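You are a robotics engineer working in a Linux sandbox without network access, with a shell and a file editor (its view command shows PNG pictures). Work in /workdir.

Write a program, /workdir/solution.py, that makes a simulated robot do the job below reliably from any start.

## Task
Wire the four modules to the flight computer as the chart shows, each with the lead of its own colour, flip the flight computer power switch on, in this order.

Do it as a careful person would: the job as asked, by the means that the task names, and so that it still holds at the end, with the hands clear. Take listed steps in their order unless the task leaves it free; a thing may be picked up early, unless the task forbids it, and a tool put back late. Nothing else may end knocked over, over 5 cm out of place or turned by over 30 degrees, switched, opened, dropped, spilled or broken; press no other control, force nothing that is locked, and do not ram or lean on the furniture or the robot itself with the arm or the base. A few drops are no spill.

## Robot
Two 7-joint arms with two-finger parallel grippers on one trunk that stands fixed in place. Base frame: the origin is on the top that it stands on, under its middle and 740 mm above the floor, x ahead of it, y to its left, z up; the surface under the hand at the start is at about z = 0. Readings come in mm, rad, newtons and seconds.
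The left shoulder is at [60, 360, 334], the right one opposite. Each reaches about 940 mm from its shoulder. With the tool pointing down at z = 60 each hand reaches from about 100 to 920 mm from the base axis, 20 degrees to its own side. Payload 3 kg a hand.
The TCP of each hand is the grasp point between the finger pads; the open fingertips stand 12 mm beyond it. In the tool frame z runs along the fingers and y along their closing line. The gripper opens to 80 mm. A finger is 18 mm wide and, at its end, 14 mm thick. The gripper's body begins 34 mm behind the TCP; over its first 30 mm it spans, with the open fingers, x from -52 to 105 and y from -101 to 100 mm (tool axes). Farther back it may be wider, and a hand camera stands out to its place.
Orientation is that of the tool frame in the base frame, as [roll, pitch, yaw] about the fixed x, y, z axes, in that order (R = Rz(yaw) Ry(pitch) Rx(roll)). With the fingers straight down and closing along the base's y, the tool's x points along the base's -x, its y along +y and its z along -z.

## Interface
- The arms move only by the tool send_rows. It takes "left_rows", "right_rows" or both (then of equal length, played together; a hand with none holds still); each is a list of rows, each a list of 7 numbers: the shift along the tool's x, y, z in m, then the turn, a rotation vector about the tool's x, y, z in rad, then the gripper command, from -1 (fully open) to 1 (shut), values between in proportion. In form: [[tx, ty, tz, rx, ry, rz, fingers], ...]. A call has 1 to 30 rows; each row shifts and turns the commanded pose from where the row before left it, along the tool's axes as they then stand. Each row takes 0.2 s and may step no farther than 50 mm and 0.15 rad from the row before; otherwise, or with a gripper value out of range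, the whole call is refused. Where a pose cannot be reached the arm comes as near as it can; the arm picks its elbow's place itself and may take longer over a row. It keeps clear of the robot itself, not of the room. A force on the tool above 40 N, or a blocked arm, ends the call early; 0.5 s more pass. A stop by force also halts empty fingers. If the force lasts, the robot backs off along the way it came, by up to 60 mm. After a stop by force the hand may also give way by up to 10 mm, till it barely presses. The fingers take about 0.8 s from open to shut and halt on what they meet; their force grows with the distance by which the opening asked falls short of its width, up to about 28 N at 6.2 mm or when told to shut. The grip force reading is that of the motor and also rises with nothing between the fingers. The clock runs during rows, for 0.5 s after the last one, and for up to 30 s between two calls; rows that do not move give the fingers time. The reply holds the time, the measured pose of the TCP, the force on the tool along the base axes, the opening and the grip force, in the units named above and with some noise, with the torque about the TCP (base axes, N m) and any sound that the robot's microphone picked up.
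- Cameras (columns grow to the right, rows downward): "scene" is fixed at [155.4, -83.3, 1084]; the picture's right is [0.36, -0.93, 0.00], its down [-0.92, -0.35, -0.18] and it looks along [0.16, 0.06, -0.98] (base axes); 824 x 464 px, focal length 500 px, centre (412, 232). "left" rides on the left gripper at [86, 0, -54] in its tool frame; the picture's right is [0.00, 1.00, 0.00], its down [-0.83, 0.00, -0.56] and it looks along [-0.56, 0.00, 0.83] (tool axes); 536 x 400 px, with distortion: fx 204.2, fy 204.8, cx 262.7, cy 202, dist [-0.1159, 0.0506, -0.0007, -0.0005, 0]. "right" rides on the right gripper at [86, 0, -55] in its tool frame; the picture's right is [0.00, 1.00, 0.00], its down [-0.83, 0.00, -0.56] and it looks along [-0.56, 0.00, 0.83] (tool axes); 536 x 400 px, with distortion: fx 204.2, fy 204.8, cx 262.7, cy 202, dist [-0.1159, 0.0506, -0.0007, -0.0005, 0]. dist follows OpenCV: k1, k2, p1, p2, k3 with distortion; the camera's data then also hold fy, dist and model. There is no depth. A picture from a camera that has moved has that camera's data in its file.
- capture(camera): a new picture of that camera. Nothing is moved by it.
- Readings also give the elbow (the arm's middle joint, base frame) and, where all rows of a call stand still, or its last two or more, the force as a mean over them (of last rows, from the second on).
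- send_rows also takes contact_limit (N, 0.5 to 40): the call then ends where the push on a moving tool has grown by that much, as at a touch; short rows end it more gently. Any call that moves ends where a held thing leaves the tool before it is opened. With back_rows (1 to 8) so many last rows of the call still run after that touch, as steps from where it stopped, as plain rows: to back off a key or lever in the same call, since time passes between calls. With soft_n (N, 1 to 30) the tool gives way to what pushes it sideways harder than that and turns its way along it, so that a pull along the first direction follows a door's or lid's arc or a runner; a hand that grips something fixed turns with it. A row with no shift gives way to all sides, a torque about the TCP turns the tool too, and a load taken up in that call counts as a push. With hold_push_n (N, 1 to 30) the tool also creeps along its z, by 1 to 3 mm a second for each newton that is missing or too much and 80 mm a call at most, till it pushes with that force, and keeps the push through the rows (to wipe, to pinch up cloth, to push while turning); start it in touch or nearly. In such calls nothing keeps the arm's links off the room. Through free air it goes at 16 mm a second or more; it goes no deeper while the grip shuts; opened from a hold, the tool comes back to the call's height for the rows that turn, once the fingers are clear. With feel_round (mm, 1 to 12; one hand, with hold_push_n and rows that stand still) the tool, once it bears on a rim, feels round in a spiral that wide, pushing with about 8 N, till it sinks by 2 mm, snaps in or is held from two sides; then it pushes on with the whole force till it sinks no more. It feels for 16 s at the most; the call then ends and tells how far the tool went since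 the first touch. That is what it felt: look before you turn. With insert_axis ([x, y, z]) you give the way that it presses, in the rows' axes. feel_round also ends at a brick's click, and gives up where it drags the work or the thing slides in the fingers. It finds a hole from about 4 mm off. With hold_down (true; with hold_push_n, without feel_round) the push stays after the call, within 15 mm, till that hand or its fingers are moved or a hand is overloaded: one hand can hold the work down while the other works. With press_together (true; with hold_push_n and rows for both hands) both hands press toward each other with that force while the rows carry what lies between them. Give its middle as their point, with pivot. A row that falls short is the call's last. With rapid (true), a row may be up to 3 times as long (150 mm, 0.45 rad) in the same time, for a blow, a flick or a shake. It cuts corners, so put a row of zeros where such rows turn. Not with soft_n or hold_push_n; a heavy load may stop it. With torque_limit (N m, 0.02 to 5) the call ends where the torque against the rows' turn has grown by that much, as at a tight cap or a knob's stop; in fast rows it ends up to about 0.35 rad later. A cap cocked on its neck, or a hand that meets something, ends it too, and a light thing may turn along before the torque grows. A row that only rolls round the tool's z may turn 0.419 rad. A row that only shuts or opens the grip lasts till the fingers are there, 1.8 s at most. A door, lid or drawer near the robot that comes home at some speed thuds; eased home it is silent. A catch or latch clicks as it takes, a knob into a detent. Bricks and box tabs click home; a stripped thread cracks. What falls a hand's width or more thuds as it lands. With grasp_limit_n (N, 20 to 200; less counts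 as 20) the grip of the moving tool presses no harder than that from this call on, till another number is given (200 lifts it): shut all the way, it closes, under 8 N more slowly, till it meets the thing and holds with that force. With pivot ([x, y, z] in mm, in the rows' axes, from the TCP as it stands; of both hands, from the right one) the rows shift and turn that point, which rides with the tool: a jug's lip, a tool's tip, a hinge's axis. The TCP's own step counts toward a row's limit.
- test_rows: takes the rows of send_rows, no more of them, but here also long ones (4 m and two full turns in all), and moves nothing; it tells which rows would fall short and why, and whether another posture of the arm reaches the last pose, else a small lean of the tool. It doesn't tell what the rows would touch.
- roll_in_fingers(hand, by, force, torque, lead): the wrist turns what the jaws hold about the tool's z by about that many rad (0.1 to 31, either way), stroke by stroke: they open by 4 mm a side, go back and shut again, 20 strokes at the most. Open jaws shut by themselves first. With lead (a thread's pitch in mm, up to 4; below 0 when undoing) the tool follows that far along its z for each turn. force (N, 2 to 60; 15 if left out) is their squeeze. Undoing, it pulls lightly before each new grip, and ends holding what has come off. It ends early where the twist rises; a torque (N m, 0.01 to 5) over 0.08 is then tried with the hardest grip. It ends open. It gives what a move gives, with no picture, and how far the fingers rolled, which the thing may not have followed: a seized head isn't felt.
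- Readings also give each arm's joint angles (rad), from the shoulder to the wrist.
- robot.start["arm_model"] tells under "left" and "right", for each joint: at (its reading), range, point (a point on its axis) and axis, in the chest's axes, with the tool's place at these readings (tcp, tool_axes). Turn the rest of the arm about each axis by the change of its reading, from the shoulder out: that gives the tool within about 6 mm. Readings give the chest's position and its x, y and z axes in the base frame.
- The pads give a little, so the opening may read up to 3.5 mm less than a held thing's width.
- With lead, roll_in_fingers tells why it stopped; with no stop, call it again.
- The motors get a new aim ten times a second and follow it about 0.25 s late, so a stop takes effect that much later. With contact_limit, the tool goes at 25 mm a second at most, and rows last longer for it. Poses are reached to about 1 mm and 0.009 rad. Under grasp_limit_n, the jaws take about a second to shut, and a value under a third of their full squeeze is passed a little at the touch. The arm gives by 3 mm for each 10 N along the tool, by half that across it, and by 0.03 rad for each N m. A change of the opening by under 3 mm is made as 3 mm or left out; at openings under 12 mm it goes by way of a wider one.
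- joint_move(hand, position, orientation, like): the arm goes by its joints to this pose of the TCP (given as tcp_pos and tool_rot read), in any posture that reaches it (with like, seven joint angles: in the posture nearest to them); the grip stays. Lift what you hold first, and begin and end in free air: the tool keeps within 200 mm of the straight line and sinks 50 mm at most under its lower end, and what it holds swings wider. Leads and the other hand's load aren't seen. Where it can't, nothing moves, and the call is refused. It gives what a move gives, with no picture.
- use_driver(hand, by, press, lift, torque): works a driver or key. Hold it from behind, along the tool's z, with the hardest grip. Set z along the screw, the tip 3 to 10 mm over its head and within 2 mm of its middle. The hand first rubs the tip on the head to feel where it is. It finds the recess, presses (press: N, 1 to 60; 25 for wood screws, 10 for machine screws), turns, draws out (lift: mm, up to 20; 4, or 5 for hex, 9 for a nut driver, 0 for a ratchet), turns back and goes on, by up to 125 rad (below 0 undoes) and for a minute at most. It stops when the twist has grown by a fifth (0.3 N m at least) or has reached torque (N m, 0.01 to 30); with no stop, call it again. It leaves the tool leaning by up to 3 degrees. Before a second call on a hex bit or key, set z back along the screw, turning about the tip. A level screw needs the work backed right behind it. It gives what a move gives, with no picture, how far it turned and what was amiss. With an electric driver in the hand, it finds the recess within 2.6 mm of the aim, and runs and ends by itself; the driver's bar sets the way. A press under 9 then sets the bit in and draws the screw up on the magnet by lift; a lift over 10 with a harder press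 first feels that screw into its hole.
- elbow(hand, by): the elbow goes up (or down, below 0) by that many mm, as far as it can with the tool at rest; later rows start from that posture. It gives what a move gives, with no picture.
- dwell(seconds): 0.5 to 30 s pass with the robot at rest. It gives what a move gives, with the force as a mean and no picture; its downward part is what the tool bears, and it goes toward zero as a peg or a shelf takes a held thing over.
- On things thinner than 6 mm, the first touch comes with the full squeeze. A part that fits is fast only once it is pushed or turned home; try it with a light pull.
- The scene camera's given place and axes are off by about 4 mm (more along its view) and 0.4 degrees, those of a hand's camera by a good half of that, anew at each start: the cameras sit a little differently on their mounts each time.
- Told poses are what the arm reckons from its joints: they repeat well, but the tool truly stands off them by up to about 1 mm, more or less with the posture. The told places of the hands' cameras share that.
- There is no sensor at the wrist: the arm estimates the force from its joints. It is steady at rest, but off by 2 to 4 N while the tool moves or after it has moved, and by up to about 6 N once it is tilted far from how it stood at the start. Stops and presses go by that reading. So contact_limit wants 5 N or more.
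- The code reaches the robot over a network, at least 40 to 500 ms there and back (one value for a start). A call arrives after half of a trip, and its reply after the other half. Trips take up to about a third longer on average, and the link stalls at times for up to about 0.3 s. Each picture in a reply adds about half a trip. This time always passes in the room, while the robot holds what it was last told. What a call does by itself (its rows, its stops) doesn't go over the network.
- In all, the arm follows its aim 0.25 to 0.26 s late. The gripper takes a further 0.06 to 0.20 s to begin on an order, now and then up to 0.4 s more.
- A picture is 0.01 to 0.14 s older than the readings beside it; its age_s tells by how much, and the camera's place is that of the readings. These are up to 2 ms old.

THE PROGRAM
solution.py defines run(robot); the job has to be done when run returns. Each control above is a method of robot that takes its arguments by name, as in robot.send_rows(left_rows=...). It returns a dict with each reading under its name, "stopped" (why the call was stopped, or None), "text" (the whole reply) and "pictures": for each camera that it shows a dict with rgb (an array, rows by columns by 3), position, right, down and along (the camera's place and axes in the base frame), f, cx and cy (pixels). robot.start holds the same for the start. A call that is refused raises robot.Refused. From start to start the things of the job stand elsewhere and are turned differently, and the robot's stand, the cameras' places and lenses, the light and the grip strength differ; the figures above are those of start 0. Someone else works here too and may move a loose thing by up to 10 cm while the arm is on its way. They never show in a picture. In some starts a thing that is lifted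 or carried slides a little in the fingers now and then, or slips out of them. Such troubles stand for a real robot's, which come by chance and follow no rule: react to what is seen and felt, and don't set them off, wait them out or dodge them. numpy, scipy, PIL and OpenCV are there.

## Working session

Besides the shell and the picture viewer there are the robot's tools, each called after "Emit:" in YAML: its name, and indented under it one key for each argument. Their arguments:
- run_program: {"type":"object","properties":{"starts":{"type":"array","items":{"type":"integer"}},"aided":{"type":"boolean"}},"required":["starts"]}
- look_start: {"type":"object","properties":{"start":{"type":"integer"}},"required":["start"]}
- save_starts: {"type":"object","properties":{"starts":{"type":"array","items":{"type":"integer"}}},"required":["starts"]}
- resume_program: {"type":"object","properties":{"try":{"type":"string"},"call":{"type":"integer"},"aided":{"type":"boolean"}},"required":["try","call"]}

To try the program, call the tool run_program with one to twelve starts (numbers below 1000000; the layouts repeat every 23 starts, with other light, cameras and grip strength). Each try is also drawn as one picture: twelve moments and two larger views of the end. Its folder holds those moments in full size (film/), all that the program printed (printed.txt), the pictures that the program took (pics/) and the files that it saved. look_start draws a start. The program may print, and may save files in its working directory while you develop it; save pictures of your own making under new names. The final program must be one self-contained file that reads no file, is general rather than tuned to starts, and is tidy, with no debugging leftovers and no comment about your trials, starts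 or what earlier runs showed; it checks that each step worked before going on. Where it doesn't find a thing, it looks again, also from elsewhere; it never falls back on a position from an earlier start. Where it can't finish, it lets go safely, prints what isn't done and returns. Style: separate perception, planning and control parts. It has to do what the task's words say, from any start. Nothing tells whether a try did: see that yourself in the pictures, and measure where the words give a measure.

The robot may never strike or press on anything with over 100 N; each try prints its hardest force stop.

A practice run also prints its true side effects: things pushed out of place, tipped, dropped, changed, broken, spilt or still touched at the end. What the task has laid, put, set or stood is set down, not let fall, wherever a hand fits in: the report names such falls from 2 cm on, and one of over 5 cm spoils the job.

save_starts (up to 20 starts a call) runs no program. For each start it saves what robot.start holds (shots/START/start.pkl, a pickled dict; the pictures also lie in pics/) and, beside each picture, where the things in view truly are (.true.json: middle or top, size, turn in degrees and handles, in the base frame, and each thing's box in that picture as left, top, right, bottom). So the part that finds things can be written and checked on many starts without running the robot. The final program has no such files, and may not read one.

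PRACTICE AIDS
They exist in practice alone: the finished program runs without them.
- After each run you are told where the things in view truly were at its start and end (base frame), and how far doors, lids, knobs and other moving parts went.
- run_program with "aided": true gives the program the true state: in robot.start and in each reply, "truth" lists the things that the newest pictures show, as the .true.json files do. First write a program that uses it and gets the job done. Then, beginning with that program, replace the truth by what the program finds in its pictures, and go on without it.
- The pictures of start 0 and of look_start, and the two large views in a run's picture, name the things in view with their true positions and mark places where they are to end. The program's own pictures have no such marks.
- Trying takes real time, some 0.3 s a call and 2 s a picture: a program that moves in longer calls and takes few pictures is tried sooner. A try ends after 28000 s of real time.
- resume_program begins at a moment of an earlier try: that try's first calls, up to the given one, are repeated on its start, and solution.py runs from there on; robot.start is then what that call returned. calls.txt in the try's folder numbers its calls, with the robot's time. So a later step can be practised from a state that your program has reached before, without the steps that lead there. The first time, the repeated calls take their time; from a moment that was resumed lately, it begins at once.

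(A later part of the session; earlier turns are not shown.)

View /workdir/v/m1.png

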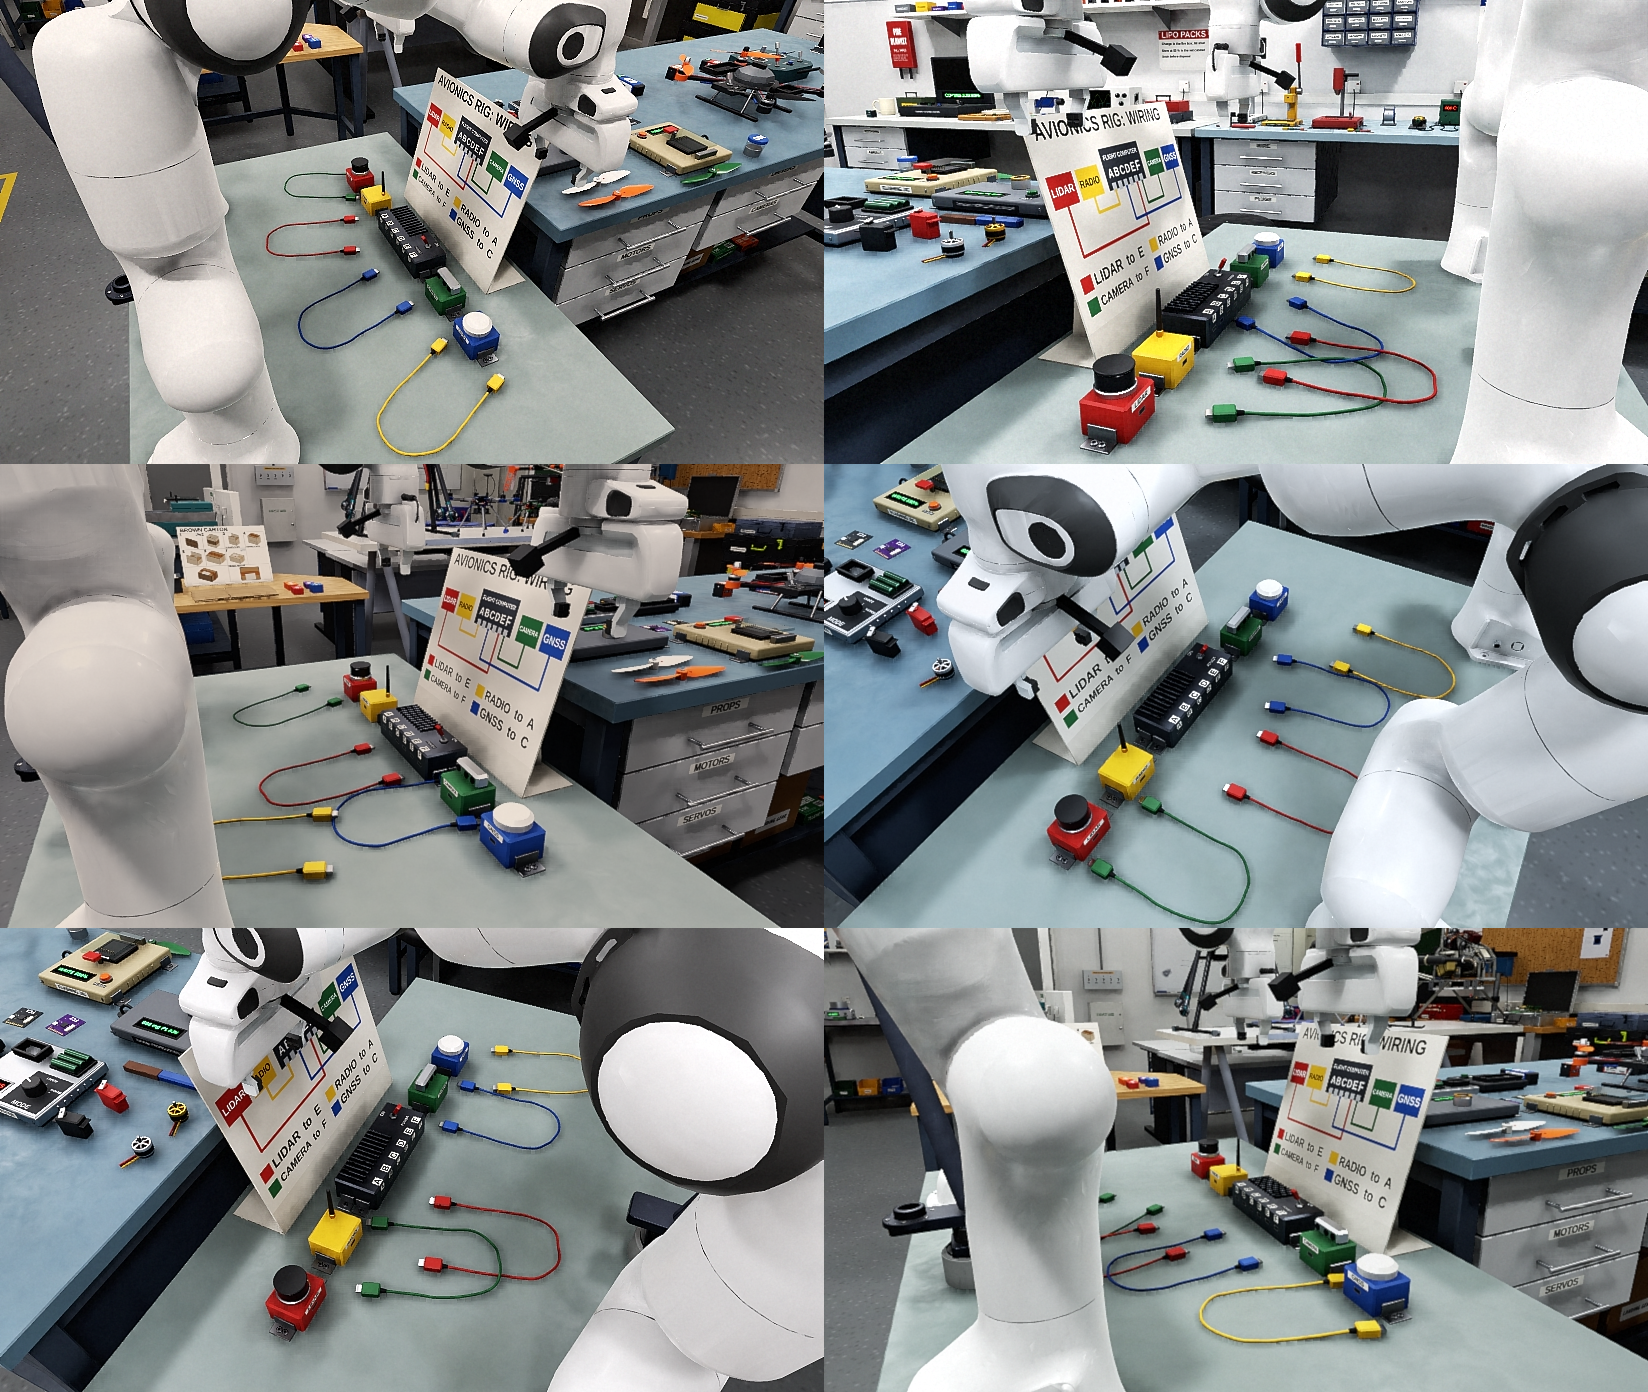

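View /workdir/v/m2.png

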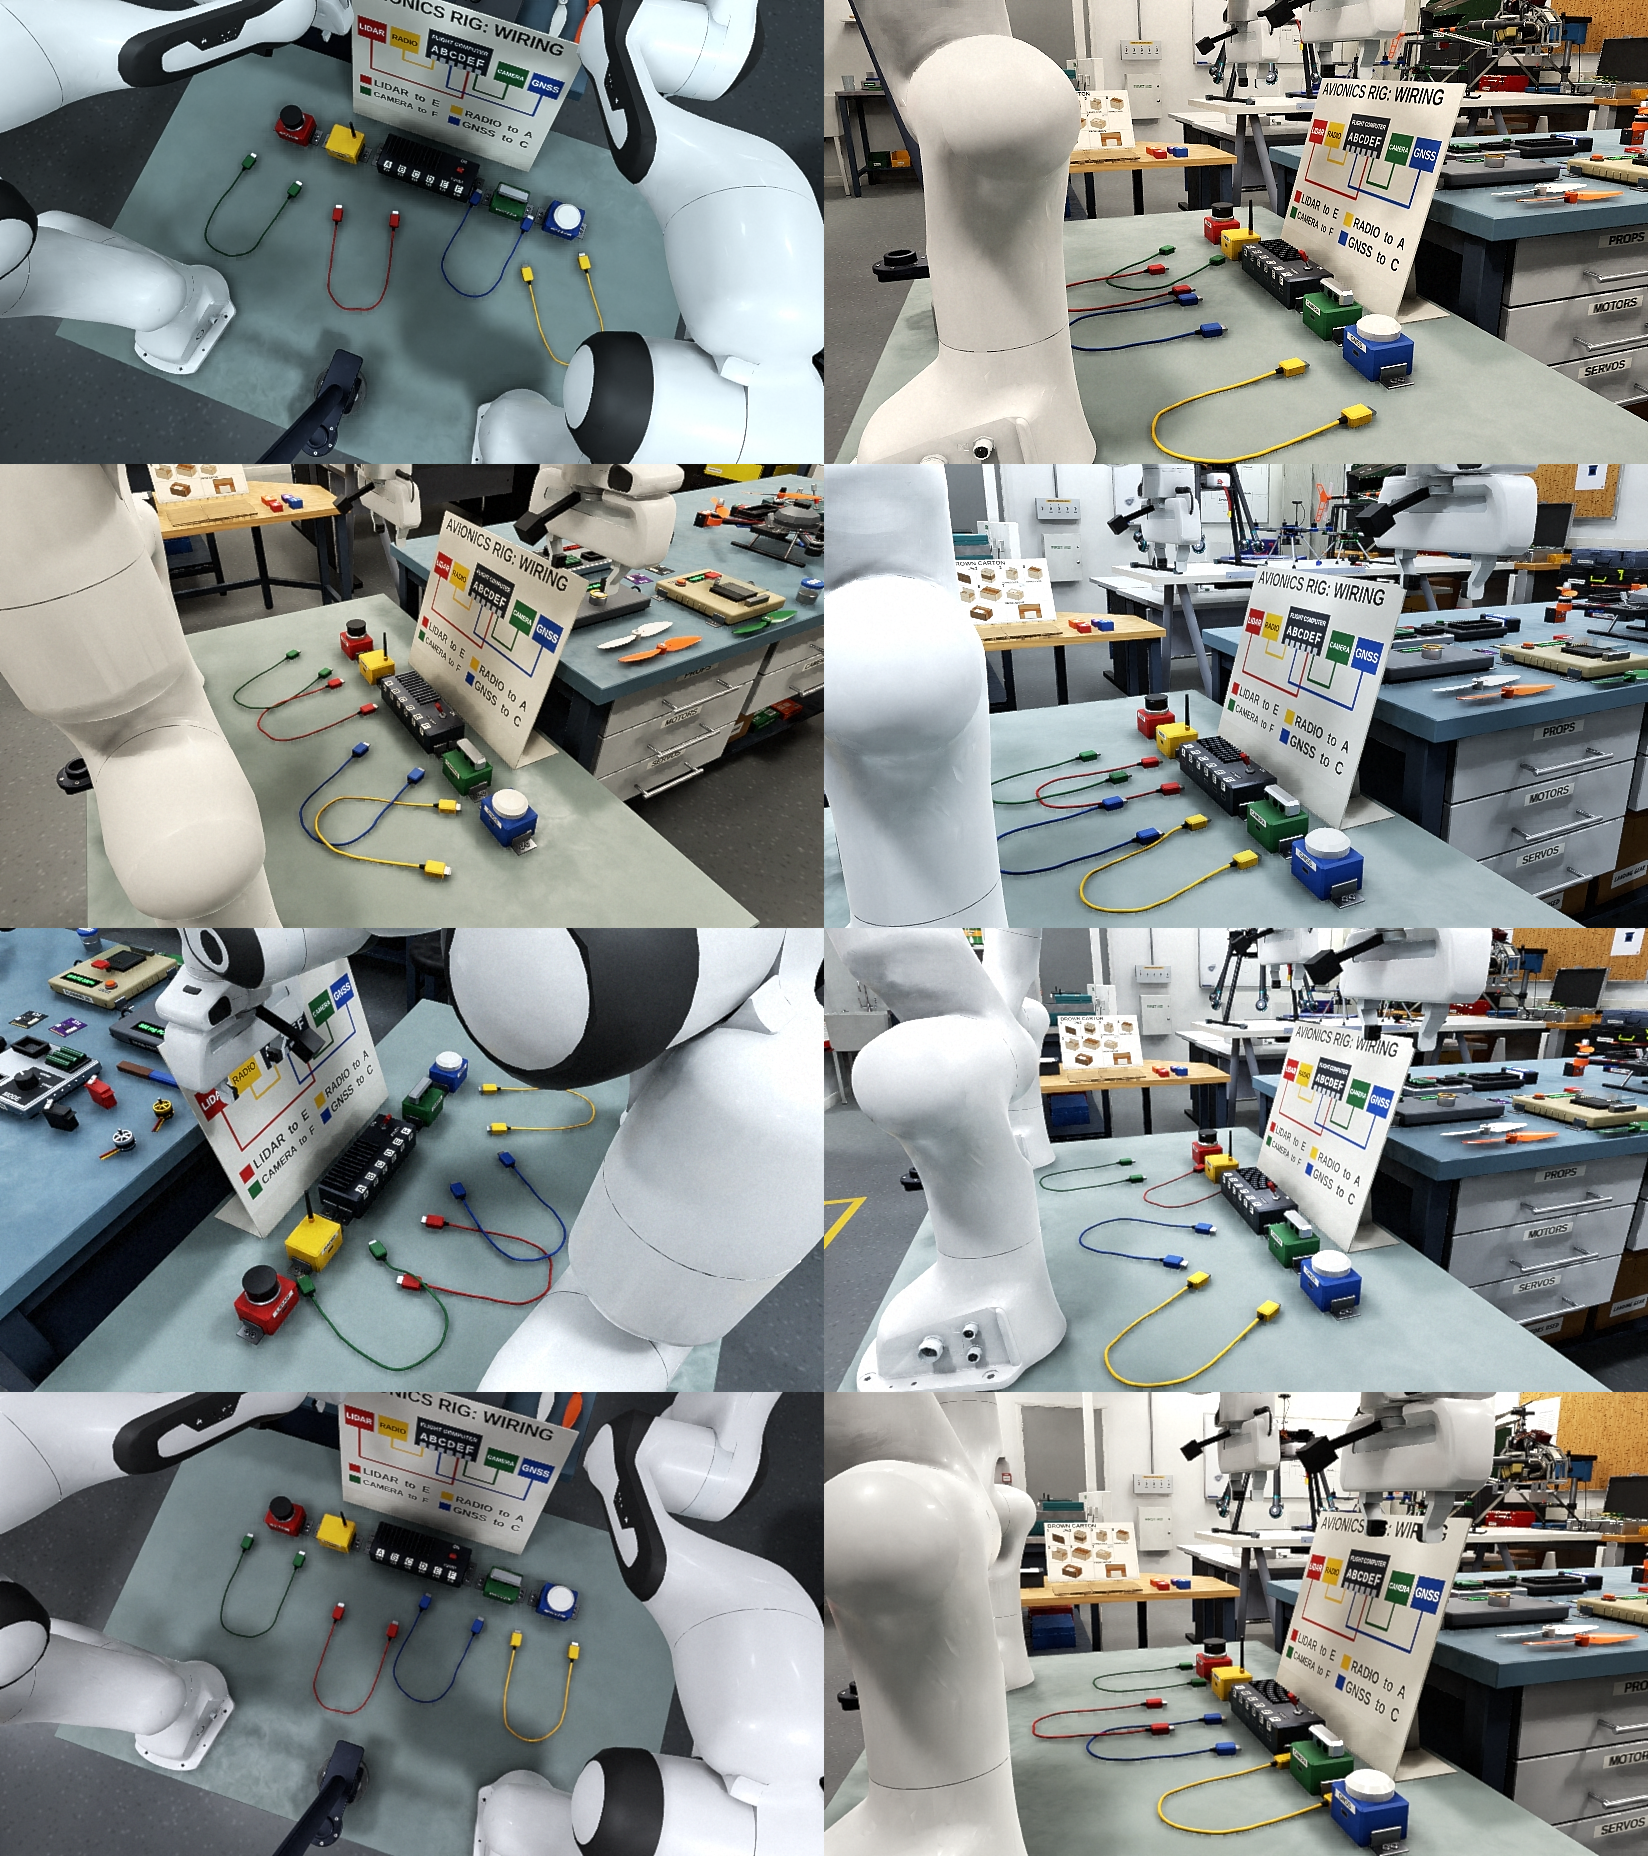

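Emit:
save_starts:
  starts: [20,21,22]

```text
shots/20: start.pkl, pics/000_scene.true.json, pics/000_right.true.json, pics/000_left.true.json
shots/21: start.pkl, pics/000_scene.true.json, pics/000_right.true.json, pics/000_left.true.json
shots/22: start.pkl, pics/000_scene.true.json, pics/000_right.true.json, pics/000_left.true.json
```

```bash
cd /workdir; mkdir -p dev; cat > dev/base.py <<'EOF'
import numpy as np, time, os, sys
from scipy.spatial.transform import Rotation as Rot

def tool(yaw=0.0, lean=0.0):
    down = np.diag([-1.0, 1.0, -1.0])
    return Rot.from_euler('z', yaw).as_matrix() @ Rot.from_euler('y', -lean).as_matrix() @ down

class Arm:
    def __init__(s, robot, side):
        s.robot, s.side = robot, side
        s.r = robot.start
        s.grip = -1.0
    @property
    def p(s): return np.array(s.r[s.side+'_tcp_pos'], float)
    @property
    def R(s): return Rot.from_euler('xyz', s.r[s.side+'_tool_rot']).as_matrix()
    def rows(s, p, R, step=40, astep=0.12):
        p0, R0 = s.p, s.R
        rv = Rot.from_matrix(R0.T @ R).as_rotvec()
        n = int(max(1, np.ceil(np.linalg.norm(p-p0)/step), np.ceil(np.linalg.norm(rv)/astep)))
        out = []
        for i in range(n):
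            Ri = R0 @ Rot.from_rotvec(rv*i/n).as_matrix()
            out.append([*(Ri.T @ (p-p0)/n/1000), *(rv/n), s.grip])
        return [[float(v) for v in r] for r in out]
    def send(s, rows, **kw):
        t=time.time()
        s.r = s.robot.send_rows(**{s.side+'_rows': rows}, **kw)
        print(s.side, 't', s.r['time_s'], 'p', s.p, 'rot', s.r[s.side+'_tool_rot'], 'F', s.r[s.side+'_ft_force'], 'w', s.r[s.side+'_grip_width'], 'stop', s.r['stopped'], list(s.r['pictures']), 'real %.1f'%(time.time()-t))
        return s.r
    def move(s, p, R=None, step=40, hold=0, **kw):
        R = s.R if R is None else R
        return s.send(s.rows(np.array(p, float), R, step)+[[0,0,0,0,0,0,s.grip]]*hold, **kw)
    def opening(s, w, n=4):
        s.grip = 1-2*w/80
        return s.send([[0,0,0,0,0,0,s.grip]]*n)
    def shot(s, cam=None):
        t=time.time()
        r = s.robot.capture(camera=cam or s.side)
        print('capture real %.1f'%(time.time()-t), list(r.keys()))
        return r
EOF
cat dev/base.py - > solution.py <<'EOF'

def run(robot):
    print(os.getcwd(), sys.version, [m for m in dir(robot) if not m.startswith('_')])
    L, R = Arm(robot,'left'), Arm(robot,'right')
    r = L.move([400, 213, 340], tool())
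    print(r['text'])
    print(r.keys())
    L.move([400, 270, 120], tool()); L.shot()
    L.move([400, 270, 40], tool()); L.shot()
    L.move([400, 170, 40], tool()); L.shot()
    L.move([400, 50, 40], tool()); L.shot()
    L.move([400, 50, 80], tool(0,0.4)); L.shot()
    L.move([430, 0, 130], tool(0,0.3)); L.shot()
    L.move([400, 200, 150], tool()); 
    L.move([350, 350, 250], tool()); 
    R.move([400, -295, 357], tool())
    R.move([400, -270, 40], tool()); R.shot()
    R.move([400, -170, 40], tool()); R.shot()
    R.move([400, -50, 40], tool()); R.shot()
    R.shot('scene')
EOF
python3 -c "
from PIL import Image
W=Image.new('RGB',(824*2,464*2))
for i in range(3):
    im=Image.open(f'shots/{20+i}/pics/000_scene.png'); W.paste(im,((i%2)*824,(i//2)*464))
W.save(f'v/m2.png')
"
```

```text
(no output)
```

Emit:
run_program:
  starts: [0]
  aided: true

```text
start 0: the program ran to its end; ended at 25 s after 23 calls; force stops 0; side effects: none; picture: runs/004_start0/film.png
truly, at the start (base frame, mm): data lead middle [273.0, 69.0, 4.0]; plug middle [398.0, 128.0, 7.0], turned -92.0 degrees; plug middle [393.0, 2.0, 7.0], turned -90.0 degrees; data lead middle [262.0, -246.0, 3.0]; plug middle [399.0, -238.0, 7.0], turned -114.0 degrees; plug middle [349.0, -352.0, 7.0], turned -114.0 degrees; data lead middle [271.0, 235.0, 3.0]; plug middle [375.0, 325.0, 7.0], turned -76.0 degrees; plug middle [405.0, 205.0, 7.0], turned -76.0 degrees; data lead middle [290.0, -62.0, 3.0]; plug middle [427.0, -52.0, 7.0], turned -105.0 degrees; plug middle [382.0, -161.0, 7.0], turned -114.0 degrees; flight computer power switch middle [497.0, -70.0, 72.0], turned to -0.0 degrees (shut 0.0, open 50.0); wiring chart middle [624.0, 0.0, 171.0], turned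 -90.0 degrees; brushless motor middle [764.0, 262.0, 178.0], turned 70.0 degrees; propeller middle [880.0, -210.0, 168.0], turned -2.0 degrees
truly, at the end (base frame, mm): data lead middle [273.0, 69.0, 4.0]; plug middle [398.0, 128.0, 7.0], turned -92.0 degrees; plug middle [393.0, 2.0, 7.0], turned -90.0 degrees; data lead middle [262.0, -246.0, 3.0]; plug middle [399.0, -238.0, 7.0], turned -114.0 degrees; data lead middle [271.0, 235.0, 3.0]; plug middle [375.0, 325.0, 7.0], turned -76.0 degrees; plug middle [405.0, 205.0, 7.0], turned -76.0 degrees; data lead middle [290.0, -62.0, 3.0]; plug middle [427.0, -52.0, 7.0], turned -105.0 degrees; plug middle [382.0, -161.0, 7.0], turned -114.0 degrees; flight computer power switch middle [497.0, -70.0, 72.0], turned to -0.0 degrees (shut 0.0, open 50.0); wiring chart middle [624.0, 0.0, 171.0], turned -90.0 degrees
truly, parts that move: flight computer power switch turns from 0 (shut) to 50 (open) degrees: -0 at the start, -0 to -0 on the way, -0 at the end

chest axes: [[1.0, 0.0, 0.0], [0.0, 1.0, 0.0], [0.0, 0.0, 1.0]]
dict_keys(['stopped', 'text', 'time_s', 'left_tcp_pos', 'left_tool_rot', 'left_ft_force', 'left_wrist_torque', 'left_grip_width', 'left_gripper_force', 'left_joint angles', 'left_elbow', 'right_tcp_pos', 'right_tool_rot', 'right_ft_force', 'right_wrist_torque', 'right_grip_width', 'right_gripper_force', 'right_joint angles', 'right_elbow', "left joints allow a turn about the tool's z of", 'chest position', 'chest axes', 'truth', 'pictures'])
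left t 3.0 p [399.8 269.4 120.8] rot [-3.14, -0.007, 3.14] F [0.5, 0.9, -0.4] w 80.0 stop None [] real 3.1
capture real 1.7 ['stopped', 'text', 'taken', 'truth', 'pictures']
left t 4.6 p [400.2 270.5  40. ] rot [3.138, 0.0, 3.14] F [0.7, 0.5, 1.4] w 80.0 stop None [] real 1.8
capture real 1.6 ['stopped', 'text', 'taken', 'truth', 'pictures']
left t 6.2 p [400.2 169.7  39.5] rot [3.14, 0.0, -3.138] F [0.0, 0.6, -0.3] w 80.0 stop None [] real 2.1
capture real 2.3 ['stopped', 'text', 'taken', 'truth', 'pictures']
left t 7.9 p [399.8  50.   40.4] rot [3.14, 0.002, -3.138] F [1.9, 0.1, -0.2] w 80.0 stop None [] real 1.7
capture real 1.7 ['stopped', 'text', 'taken', 'truth', 'pictures']
left t 9.8 p [399.2  50.3  79.9] rot [-3.135, 0.401, -3.14] F [2.0, -0.4, 0.2] w 80.0 stop None [] real 2.6
capture real 2.7 ['stopped', 'text', 'taken', 'truth', 'pictures']
left t 11.4 p [4.299e+02 2.000e-01 1.301e+02] rot [3.14, 0.297, 3.136] F [1.5, 1.0, -0.2] w 80.0 stop None [] real 2.8
capture real 2.4 ['stopped', 'text', 'taken', 'truth', 'pictures']
left t 13.8 p [399.9 200.2 149.2] rot [-3.136, 0.007, 3.138] F [0.3, 0.3, -0.2] w 80.0 stop None [] real 3.5
left t 15.6 p [350.4 348.5 251.2] rot [3.138, -0.003, -3.138] F [1.5, -0.3, -0.5] w 80.0 stop None [] real 3.2
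right t 18.1 p [ 400.9 -294.7  357.2] rot [3.14, -0.001, 3.138] F [-0.4, -0.1, -1.3] w 80.0 stop None [] real 4.0
right t 20.6 p [ 399.3 -270.5   39.8] rot [-3.142, 0.0, -3.136] F [0.9, -0.8, -1.5] w 80.0 stop None [] real 5.2
capture real 1.6 ['stopped', 'text', 'taken', 'truth', 'pictures']
right t 22.9 p [ 400.4 -170.2   40.1] rot [3.142, 0.0, -3.14] F [1.9, -0.3, -1.8] w 80.0 stop None [] real 3.2
capture real 1.4 ['stopped', 'text', 'taken', 'truth', 'pictures']
right t 24.8 p [400.  -50.4  39.2] rot [-3.138, -0.002, 3.142] F [0.4, -4.2, -1.5] w 80.0 stop None [] real 2.5
capture real 1.4 ['stopped', 'text', 'taken', 'truth', 'pictures']
capture real 1.7 ['stopped', 'text', 'taken', 'truth', 'pictures']
```

View /workdir/v/m2.png

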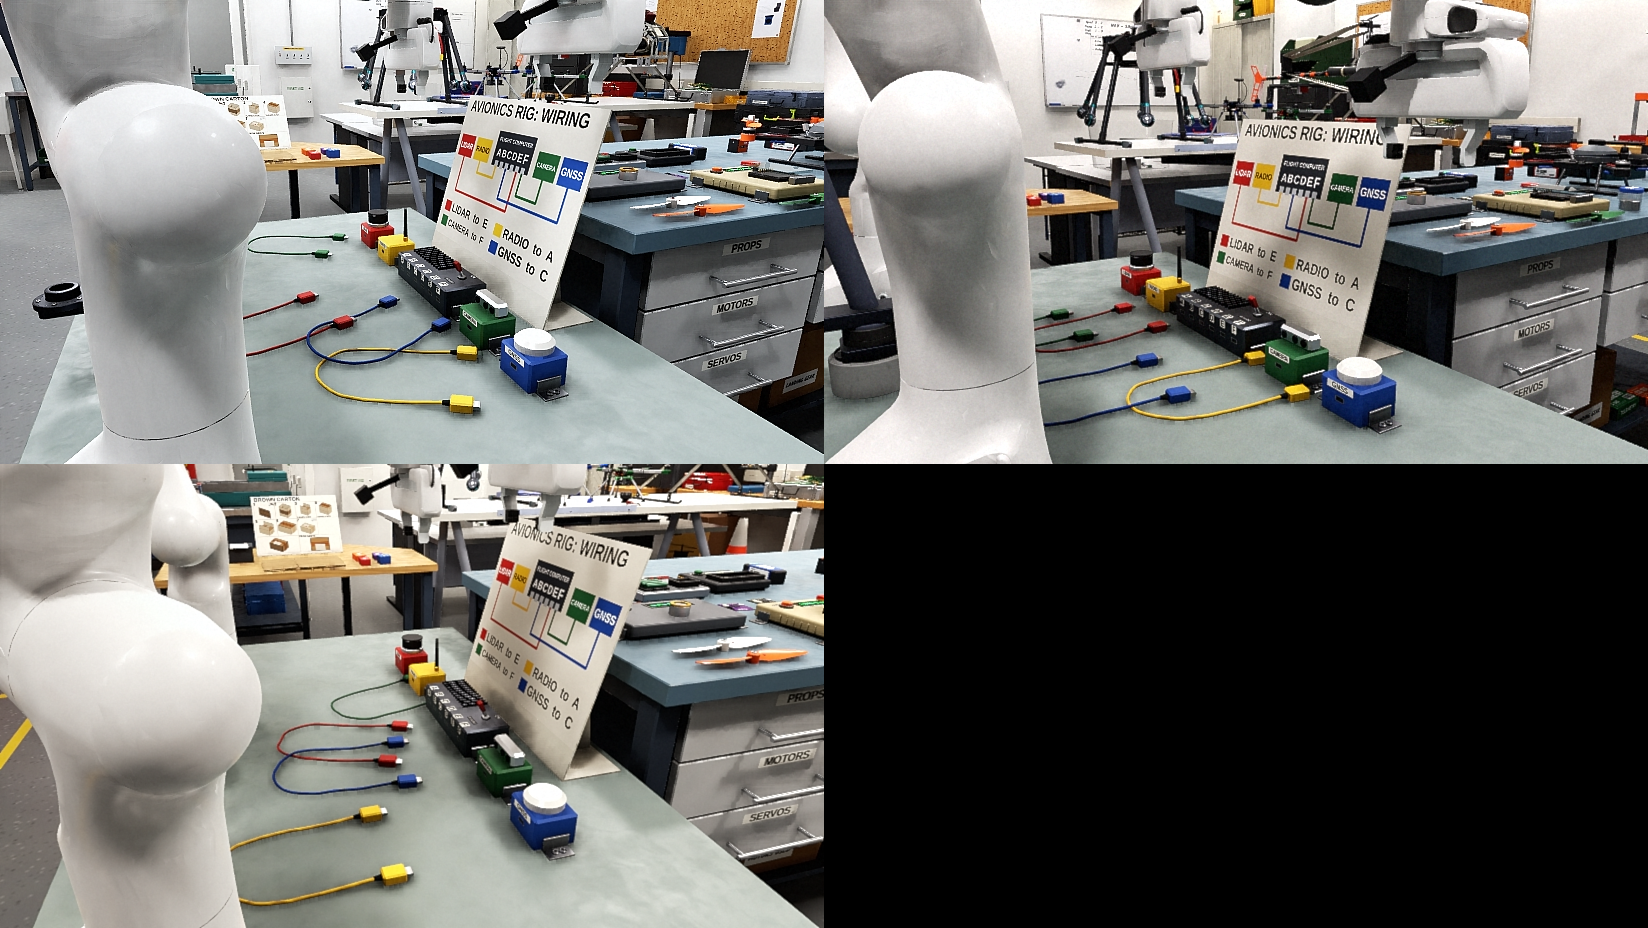

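```bash
cd /workdir; ls runs/004_start0 runs/004_start0/pics runs/004_start0/film; head -30 runs/004_start0/printed.txt; cat runs/004_start0/calls.txt | cut -c1-200 | head; cat > dev/mont.py <<'EOF'
import sys
from PIL import Image, ImageDraw
def mont(files, out, cols=3, scale=1.0, flip=True, crop=None):
    ims=[]
    for f in files:
        im=Image.open(f).convert('RGB')
        if crop: im=im.crop(crop)
        if flip and 'scene' not in f and 'film' not in f: im=im.rotate(180)
        if scale!=1: im=im.resize((int(im.width*scale),int(im.height*scale)),Image.BICUBIC)
        ImageDraw.Draw(im).text((3,3),f.split('/')[-1],fill=(255,0,255))
        ims.append(im)
    w=max(i.width for i in ims);h=max(i.height for i in ims)
    W=Image.new('RGB',(w*min(cols,len(ims)),h*((len(ims)+cols-1)//cols)))
    for k,i in enumerate(ims): W.paste(i,((k%cols)*w,(k//cols)*h))
    W.save(out)
if __name__=='__main__':
    import argparse
    a=argparse.ArgumentParser(); a.add_argument('files',nargs='+'); a.add_argument('-o',default='/workdir/v/a.png'); a.add_argument('-c',type=int,default=3); a.add_argument('-s',type=float,default=1); a.add_argument('--crop'); a.add_argument('--noflip',action='store_true')
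    a=a.parse_args(); mont(a.files,a.o,a.c,a.s,not a.noflip,tuple(map(int,a.crop.split(','))) if a.crop else None)
EOF
python3 dev/mont.py $(ls runs/004_start0/pics/*.png | grep -v scene | grep -v 000_)
```

```text
runs/004_start0:
calls.txt
film
film.png
pics
printed.txt
solution.py

runs/004_start0/film:
00_0s.png
01_6s.png
02_6s.png
03_11s.png
04_11s.png
05_18s.png
06_18s.png
07_23s.png
08_23s.png
09_25s.png
10_25s.png
11_25s.png

runs/004_start0/pics:
000_left.json
000_left.png
000_right.json
000_right.png
000_scene.json
000_scene.png
003_left.json
003_left.png
005_left.json
005_left.png
008_left.json
008_left.png
010_left.json
010_left.png
012_left.json
012_left.png
015_left.json
015_left.png
021_right.json
021_right.png
023_right.json
023_right.png
026_right.json
026_right.png
027_scene.json
027_scene.png
/workdir/runs/004_start0 3.13.15 (main, Aug  5 2026, 12:25:43) [GCC 15.3.0] ['Refused', 'start']
left t 1.0 p [399.2 213.4 339.4] rot [-3.141, 0.004, -3.141] F [2.2, 0.0, 0.2] w 80.0 stop None [] real 1.4
time_s: 1.0
left_tcp_pos: [399.2, 213.4, 339.4]
left_tool_rot: [-3.141, 0.004, -3.141]
left_ft_force: [2.2, 0.0, 0.2]
left_wrist_torque: [0.22, 0.27, -0.09]
left_grip_width: 80.0
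left_gripper_force: 0.0
left_joint angles: [0.208, -0.574, 0.185, 2.601, 0.11, 1.107, 0.314]
left_elbow: [-44.0, 366.0, 643.1]
right_tcp_pos: [597.6, -294.7, 356.9]
right_tool_rot: [3.14, -0.001, 3.138]
right_ft_force: [0.2, -0.3, -0.6]
right_wrist_torque: [-0.05, -0.03, 0.07]
right_grip_width: 80.0
right_gripper_force: 0.1
right_joint angles: [0.077, -0.037, 0.042, 2.046, 0.003, 1.133, 0.122]
right_elbow: [130.1, -351.0, 653.0]
left joints allow a turn about the tool's z of: [5.061, -2.269]
chest position: [-0.0, 0.2, 334.0]
chest axes: [[1.0, 0.0, 0.0], [0.0, 1.0, 0.0], [0.0, 0.0, 1.0]]
dict_keys(['stopped', 'text', 'time_s', 'left_tcp_pos', 'left_tool_rot', 'left_ft_force', 'left_wrist_torque', 'left_grip_width', 'left_gripper_force', 'left_joint angles', 'left_elbow', 'right_tcp_pos', 'right_tool_rot', 'right_ft_force', 'right_wrist_torque', 'right_grip_width', 'right_gripper_force', 'right_joint angles', 'right_elbow', "left joints allow a turn about the tool's z of", 'chest position', 'chest axes', 'truth', 'pictures'])
left t 3.0 p [399.8 269.4 120.8] rot [-3.14, -0.007, 3.14] F [0.5, 0.9, -0.4] w 80.0 stop None [] real 3.1
capture real 1.7 ['stopped', 'text', 'taken', 'truth', 'pictures']
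left t 4.6 p [400.2 270.5  40. ] rot [3.138, 0.0, 3.14] F [0.7, 0.5, 1.4] w 80.0 stop None [] real 1.8
capture real 1.6 ['stopped', 'text', 'taken', 'truth', 'pictures']
left t 6.2 p [400.2 169.7  39.5] rot [3.14, 0.0, -3.138] F [0.0, 0.6, -0.3] w 80.0 stop None [] real 2.1
capture real 2.3 ['stopped', 'text', 'taken', 'truth', 'pictures']
left t 7.9 p [399.8  50.   40.4] rot [3.14, 0.002, -3.138] F [1.9, 0.1, -0.2] w 80.0 stop None [] real 1.7
1 1.0 s send_rows
2 3.0 s send_rows
3 3.2 s capture
4 4.6 s send_rows
5 4.8 s capture
6 6.2 s send_rows
7 6.4 s capture
8 7.9 s send_rows
9 8.1 s capture
10 9.8 s send_rows
```

View /workdir/v/a.png

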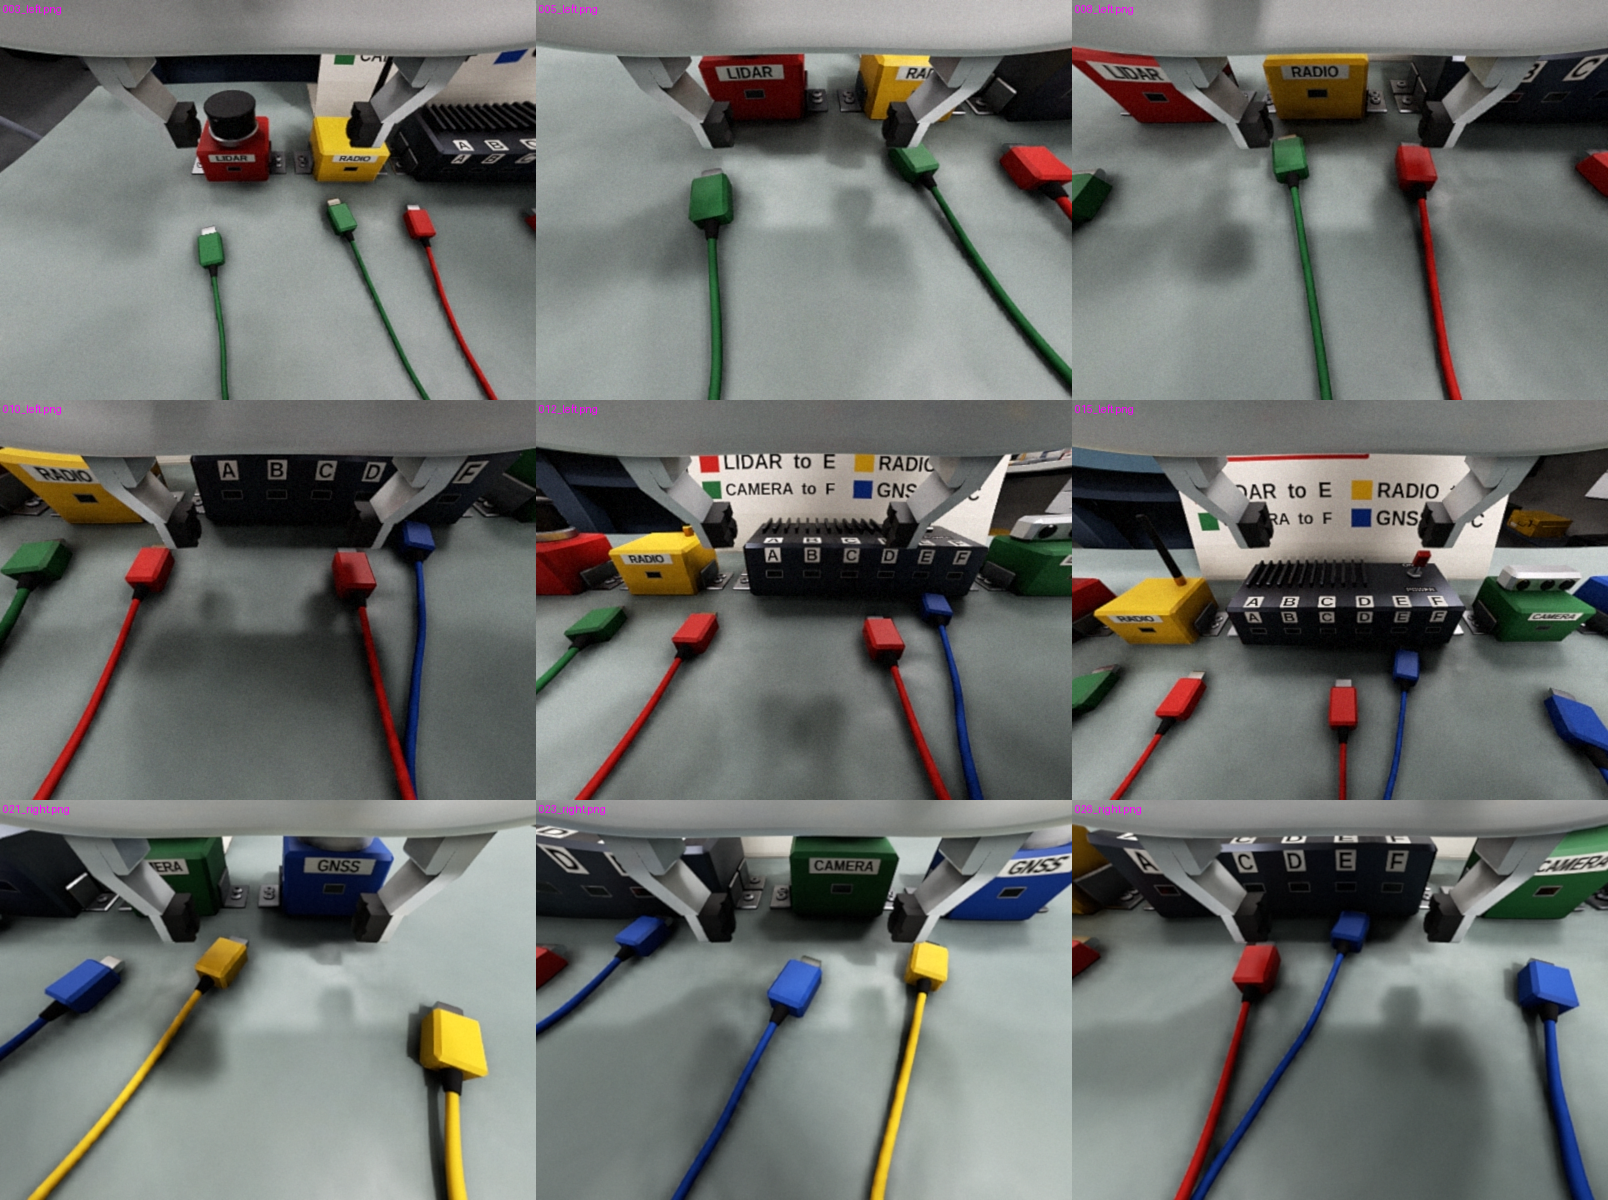

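```bash
cd /workdir; cat > dev/cam.py <<'EOF'
import json, numpy as np, cv2
from PIL import Image
def load(path):
    d=json.load(open(path.replace('.png','.json')))
    d['rgb']=np.array(Image.open(path).convert('RGB'))
    return d
class Cam:
    def __init__(s,d):
        if isinstance(d,str): d=load(d)
        s.rgb=d['rgb']; s.p=np.array(d['position'],float)
        s.A=np.array([d['right'],d['down'],d['along']],float)
        s.K=np.array([[d['f'],0,d['cx']],[0,d.get('fy',d['f']),d['cy']],[0,0,1.]])
        s.D=np.array(d.get('dist',[0]*5),float)
    def proj(s,P):
        P=np.asarray(P,float); q=(P-s.p)@s.A.T
        x=q[...,0]/q[...,2]; y=q[...,1]/q[...,2]; r2=x*x+y*y
        k1,k2,p1,p2,k3=s.D
        g=1+k1*r2+k2*r2*r2+k3*r2**3
        xd=x*g+2*p1*x*y+p2*(r2+2*x*x); yd=y*g+p1*(r2+2*y*y)+2*p2*x*y
        uv=np.stack([s.K[0,0]*xd+s.K[0,2],s.K[1,1]*yd+s.K[1,2]],-1)
        uv[q[...,2]<=1]=-1e4
        return uv
    def ray(s,uv):
        uv=np.asarray(uv,float).reshape(-1,1,2)
        n=cv2.undistortPointsIter(uv,s.K,s.D,None,None,(3,50,1e-9)).reshape(-1,2)
        d=np.c_[n,np.ones(len(n))]@s.A
        return d/np.linalg.norm(d,axis=1)[:,None]
    def plane(s,o,u,v,nu,nv):
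        i,j=np.meshgrid(np.arange(nu),np.arange(nv))
        P=np.array(o,float)+i[...,None]*np.array(u,float)+j[...,None]*np.array(v,float)
        m=s.proj(P).astype(np.float32)
        return cv2.remap(s.rgb,m[...,0],m[...,1],cv2.INTER_CUBIC)
def tri(cams,uvs):
    M=np.zeros((3,3));b=np.zeros(3)
    for c,uv in zip(cams,uvs):
        d=c.ray(uv)[0];Q=np.eye(3)-np.outer(d,d);M+=Q;b+=Q@c.p
    P=np.linalg.solve(M,b)
    return P,[np.round(c.proj(P[None])[0]-uv,1) for c,uv in zip(cams,uvs)]
EOF
cat > dev/t1.py <<'EOF'
import sys; sys.path.insert(0,'/workdir/dev')
from cam import *
d='runs/004_start0/pics/'
def f(u,v,c,r): return (535-(u-536*c),399-(v-400*r))
C={n:Cam(d+n+'.png') for n in '003_left 005_left 008_left 010_left 012_left 015_left 021_right 023_right 026_right'.split()}
print('lidar',tri([C['003_left'],C['005_left'],C['008_left']],[f(233,169,0,0),f(755,94,1,0),f(1155,97,2,0)]))
print('radio',tri([C['003_left'],C['008_left'],C['010_left'],C['012_left']],[f(350,169,0,0),f(1315,93,2,0),f(86,498,0,1),f(653,575,1,1)]))
print('A',tri([C['010_left'],C['012_left'],C['015_left']],[f(232,495,0,1),f(775,574,1,1),f(1257,631,2,1)]))
print('cam',tri([C['023_right'],C['026_right']],[f(842,888,1,2),f(1548,890,2,2)]))
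print('gnss',tri([C['021_right'],C['023_right']],[f(334,888,0,2),f(1013,892,1,2)]))
EOF
python3 dev/t1.py
```

```text
lidar (array([454.41696903, 309.41615367,  19.00809529]), [array([-0.6,  0.3]), array([0.8, 0.2]), array([-0. , -0.5])])
radio (array([455.64133598, 189.86403435,  18.68048905]), [array([0.2, 0.8]), array([-1.2, -0.1]), array([ 0.2, -0. ]), array([ 0.8, -0.7])])
A (array([454.29537922,  78.79644408,  19.73856035]), [array([-0.2,  1.2]), array([ 0.8, -0.4]), array([-0.6, -0.5])])
cam (array([ 451.48335267, -192.39212414,   24.53565094]), [array([ 0. , -0.2]), array([-0.1,  0.2])])
gnss (array([ 449.71766969, -311.46320382,   25.11146226]), [array([ 0. , -0.2]), array([-0.1,  0.2])])
```

```bash
cd /workdir; cat > dev/t2.py <<'EOF'
import sys; sys.path.insert(0,'/workdir/dev')
from cam import *
d='runs/004_start0/pics/'
C={n:Cam(d+n+'.png') for n in '003_left 005_left 008_left 010_left 012_left 015_left 021_right 023_right 026_right'.split()}
def grid(im,y0,z0,k,stepy=10,sy=-1):
    im=im.copy()
    for y in range(int(np.ceil(y0/10)*10)-400,int(y0)+400,10):
        u=int((y-y0)*sy*k)
        if 0<=u<im.shape[1]: cv2.line(im,(u,0),(u,6),(255,0,255)); cv2.putText(im,str(y),(u-8,16),0,0.3,(255,0,255))
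    for z in range(-100,700,10):
        v=int((z0-z)*k)
        if 0<=v<im.shape[0]: cv2.line(im,(0,v),(6,v),(255,0,255)); cv2.putText(im,str(z),(8,v+3),0,0.3,(255,0,255))
    return im
k=6
a=grid(C['012_left'].plane([454.5,115,65],[0,-1/k,0],[0,0,-1/k],230*k,75*k),115,65,k)
a=np.clip(255*(a/255.)**0.6,0,255).astype(np.uint8)
b=grid(C['008_left'].plane([454.5,245,65],[0,-1/k,0],[0,0,-1/k],115*k,75*k),245,65,k)
c=grid(C['021_right'].plane([450,-255,65],[0,-1/k,0],[0,0,-1/k],115*k,75*k),-255,65,k)
e=grid(C['015_left'].plane([430,40,14],[0,-1/k,0],[-1/k,0,0],76*k,75*k),40,430,k)
f=grid(C['015_left'].plane([430,40,9],[0,-1/k,0],[-1/k,0,0],77*k,75*k),40,430,k)
g=grid(C['003_left'].plane([410,360,14],[0,-1/k,0],[-1/k,0,0],77*k,75*k),360,410,k)
Image.fromarray(np.vstack([a,np.hstack([b,c]),np.hstack([e,f,g])])).save('v/a.png')
EOF
python3 dev/t2.py
```

```text
(no output)
```

View /workdir/v/a.png

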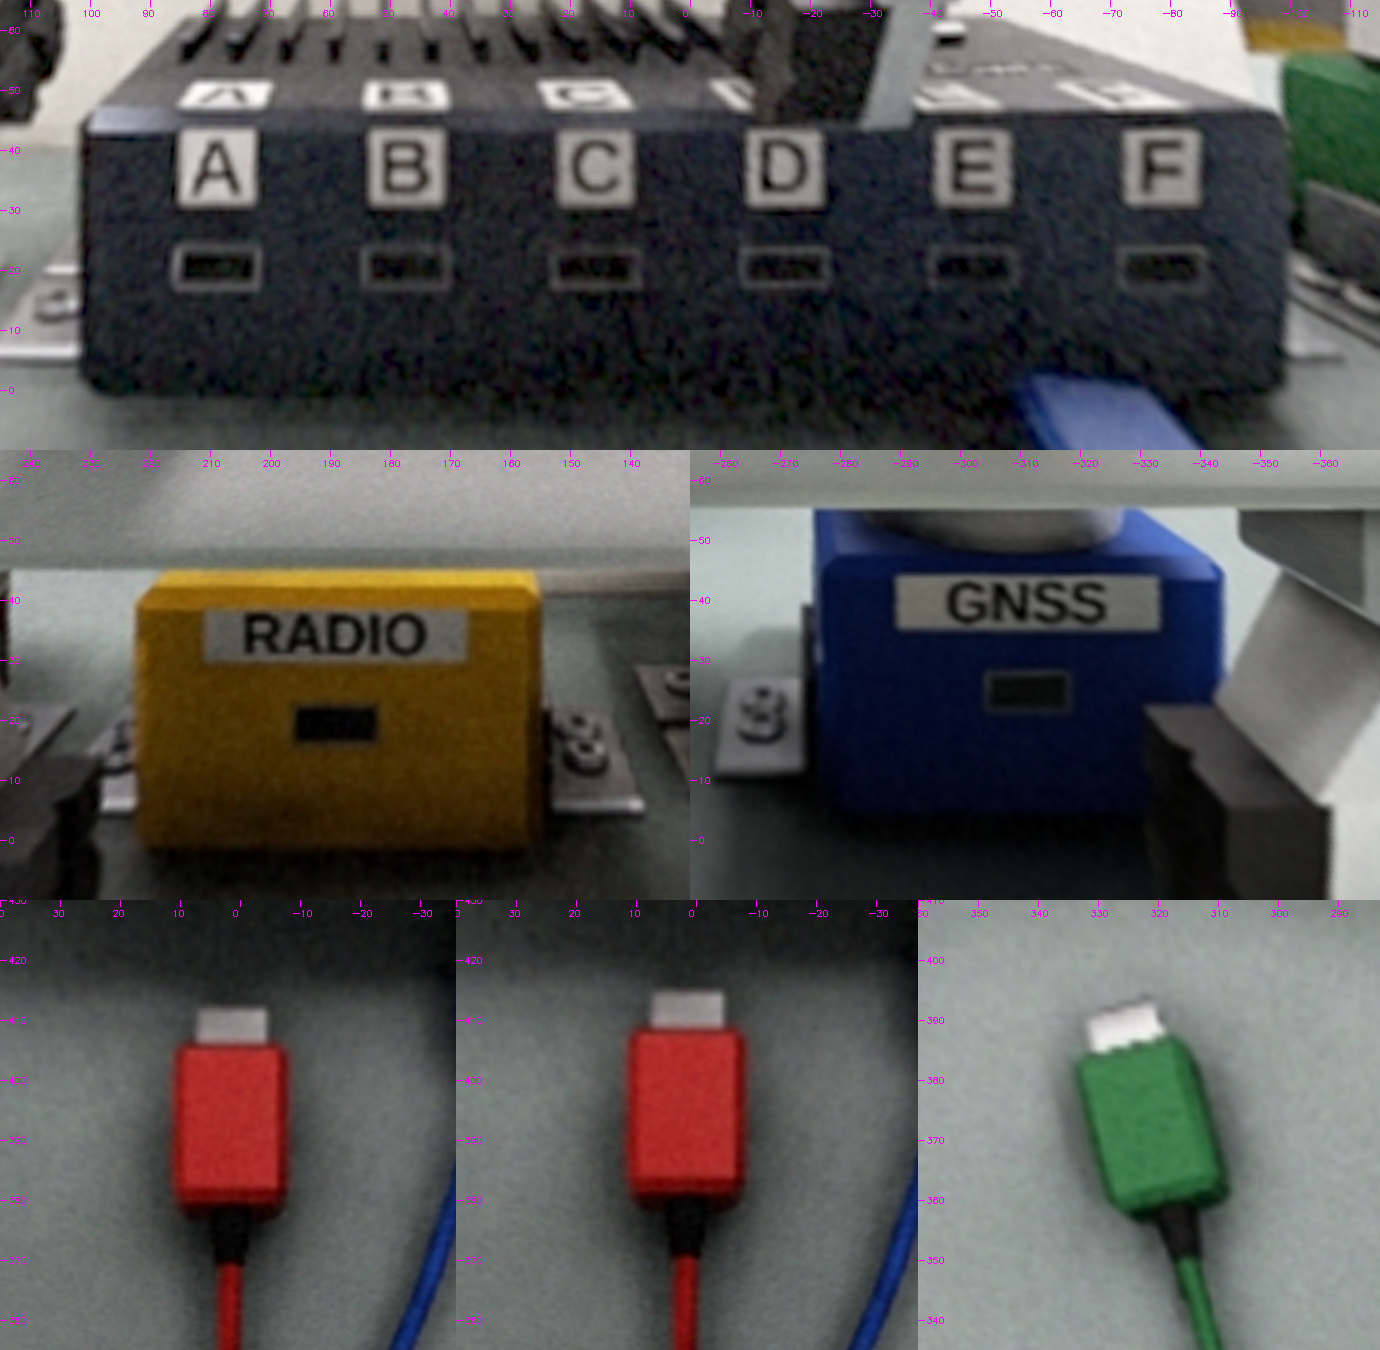

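```bash
cd /workdir; sed -i "s/print('capture real.*/pass/" dev/base.py; cat dev/base.py - > solution.py <<'EOF'

def run(robot):
    L, R = Arm(robot,'left'), Arm(robot,'right')
    s=robot.start['pictures']['scene']; print({k:v for k,v in s.items() if k!='rgb'})
    R.move([450, -400, 370], tool())
    R.move([330, -580, 200], tool(-0.6)); R.shot('scene')
    R.move([330, -580, 200], tool(-0.6+1.57)); R.shot('scene')
    R.opening(20); R.shot('scene')
    R.move([350, -480, 100], tool(0)); R.shot()
    R.opening(80); R.shot()
    R.opening(0); R.shot()
    R.move([350, -400, 200], tool(0))
    R.move([350, -50, 200], tool(0)); R.opening(80)
    for p,y,l in [([400,-40,110],0,0.2),([400,60,110],-0.6,0.2),([400,-120,110],0.6,0.2),([400,-40,130],0,0.6),([380,-40,60],0,0),([440,-40,200],0,0),([440,-40,160],1.0,0),([440,-40,160],-1.0,0), ([400,0,250],0,0.9),([380,0,330],0,1.2)]:
        R.move(p,tool(y,l),hold=2); R.shot()
EOF
```

```text
(no output)
```

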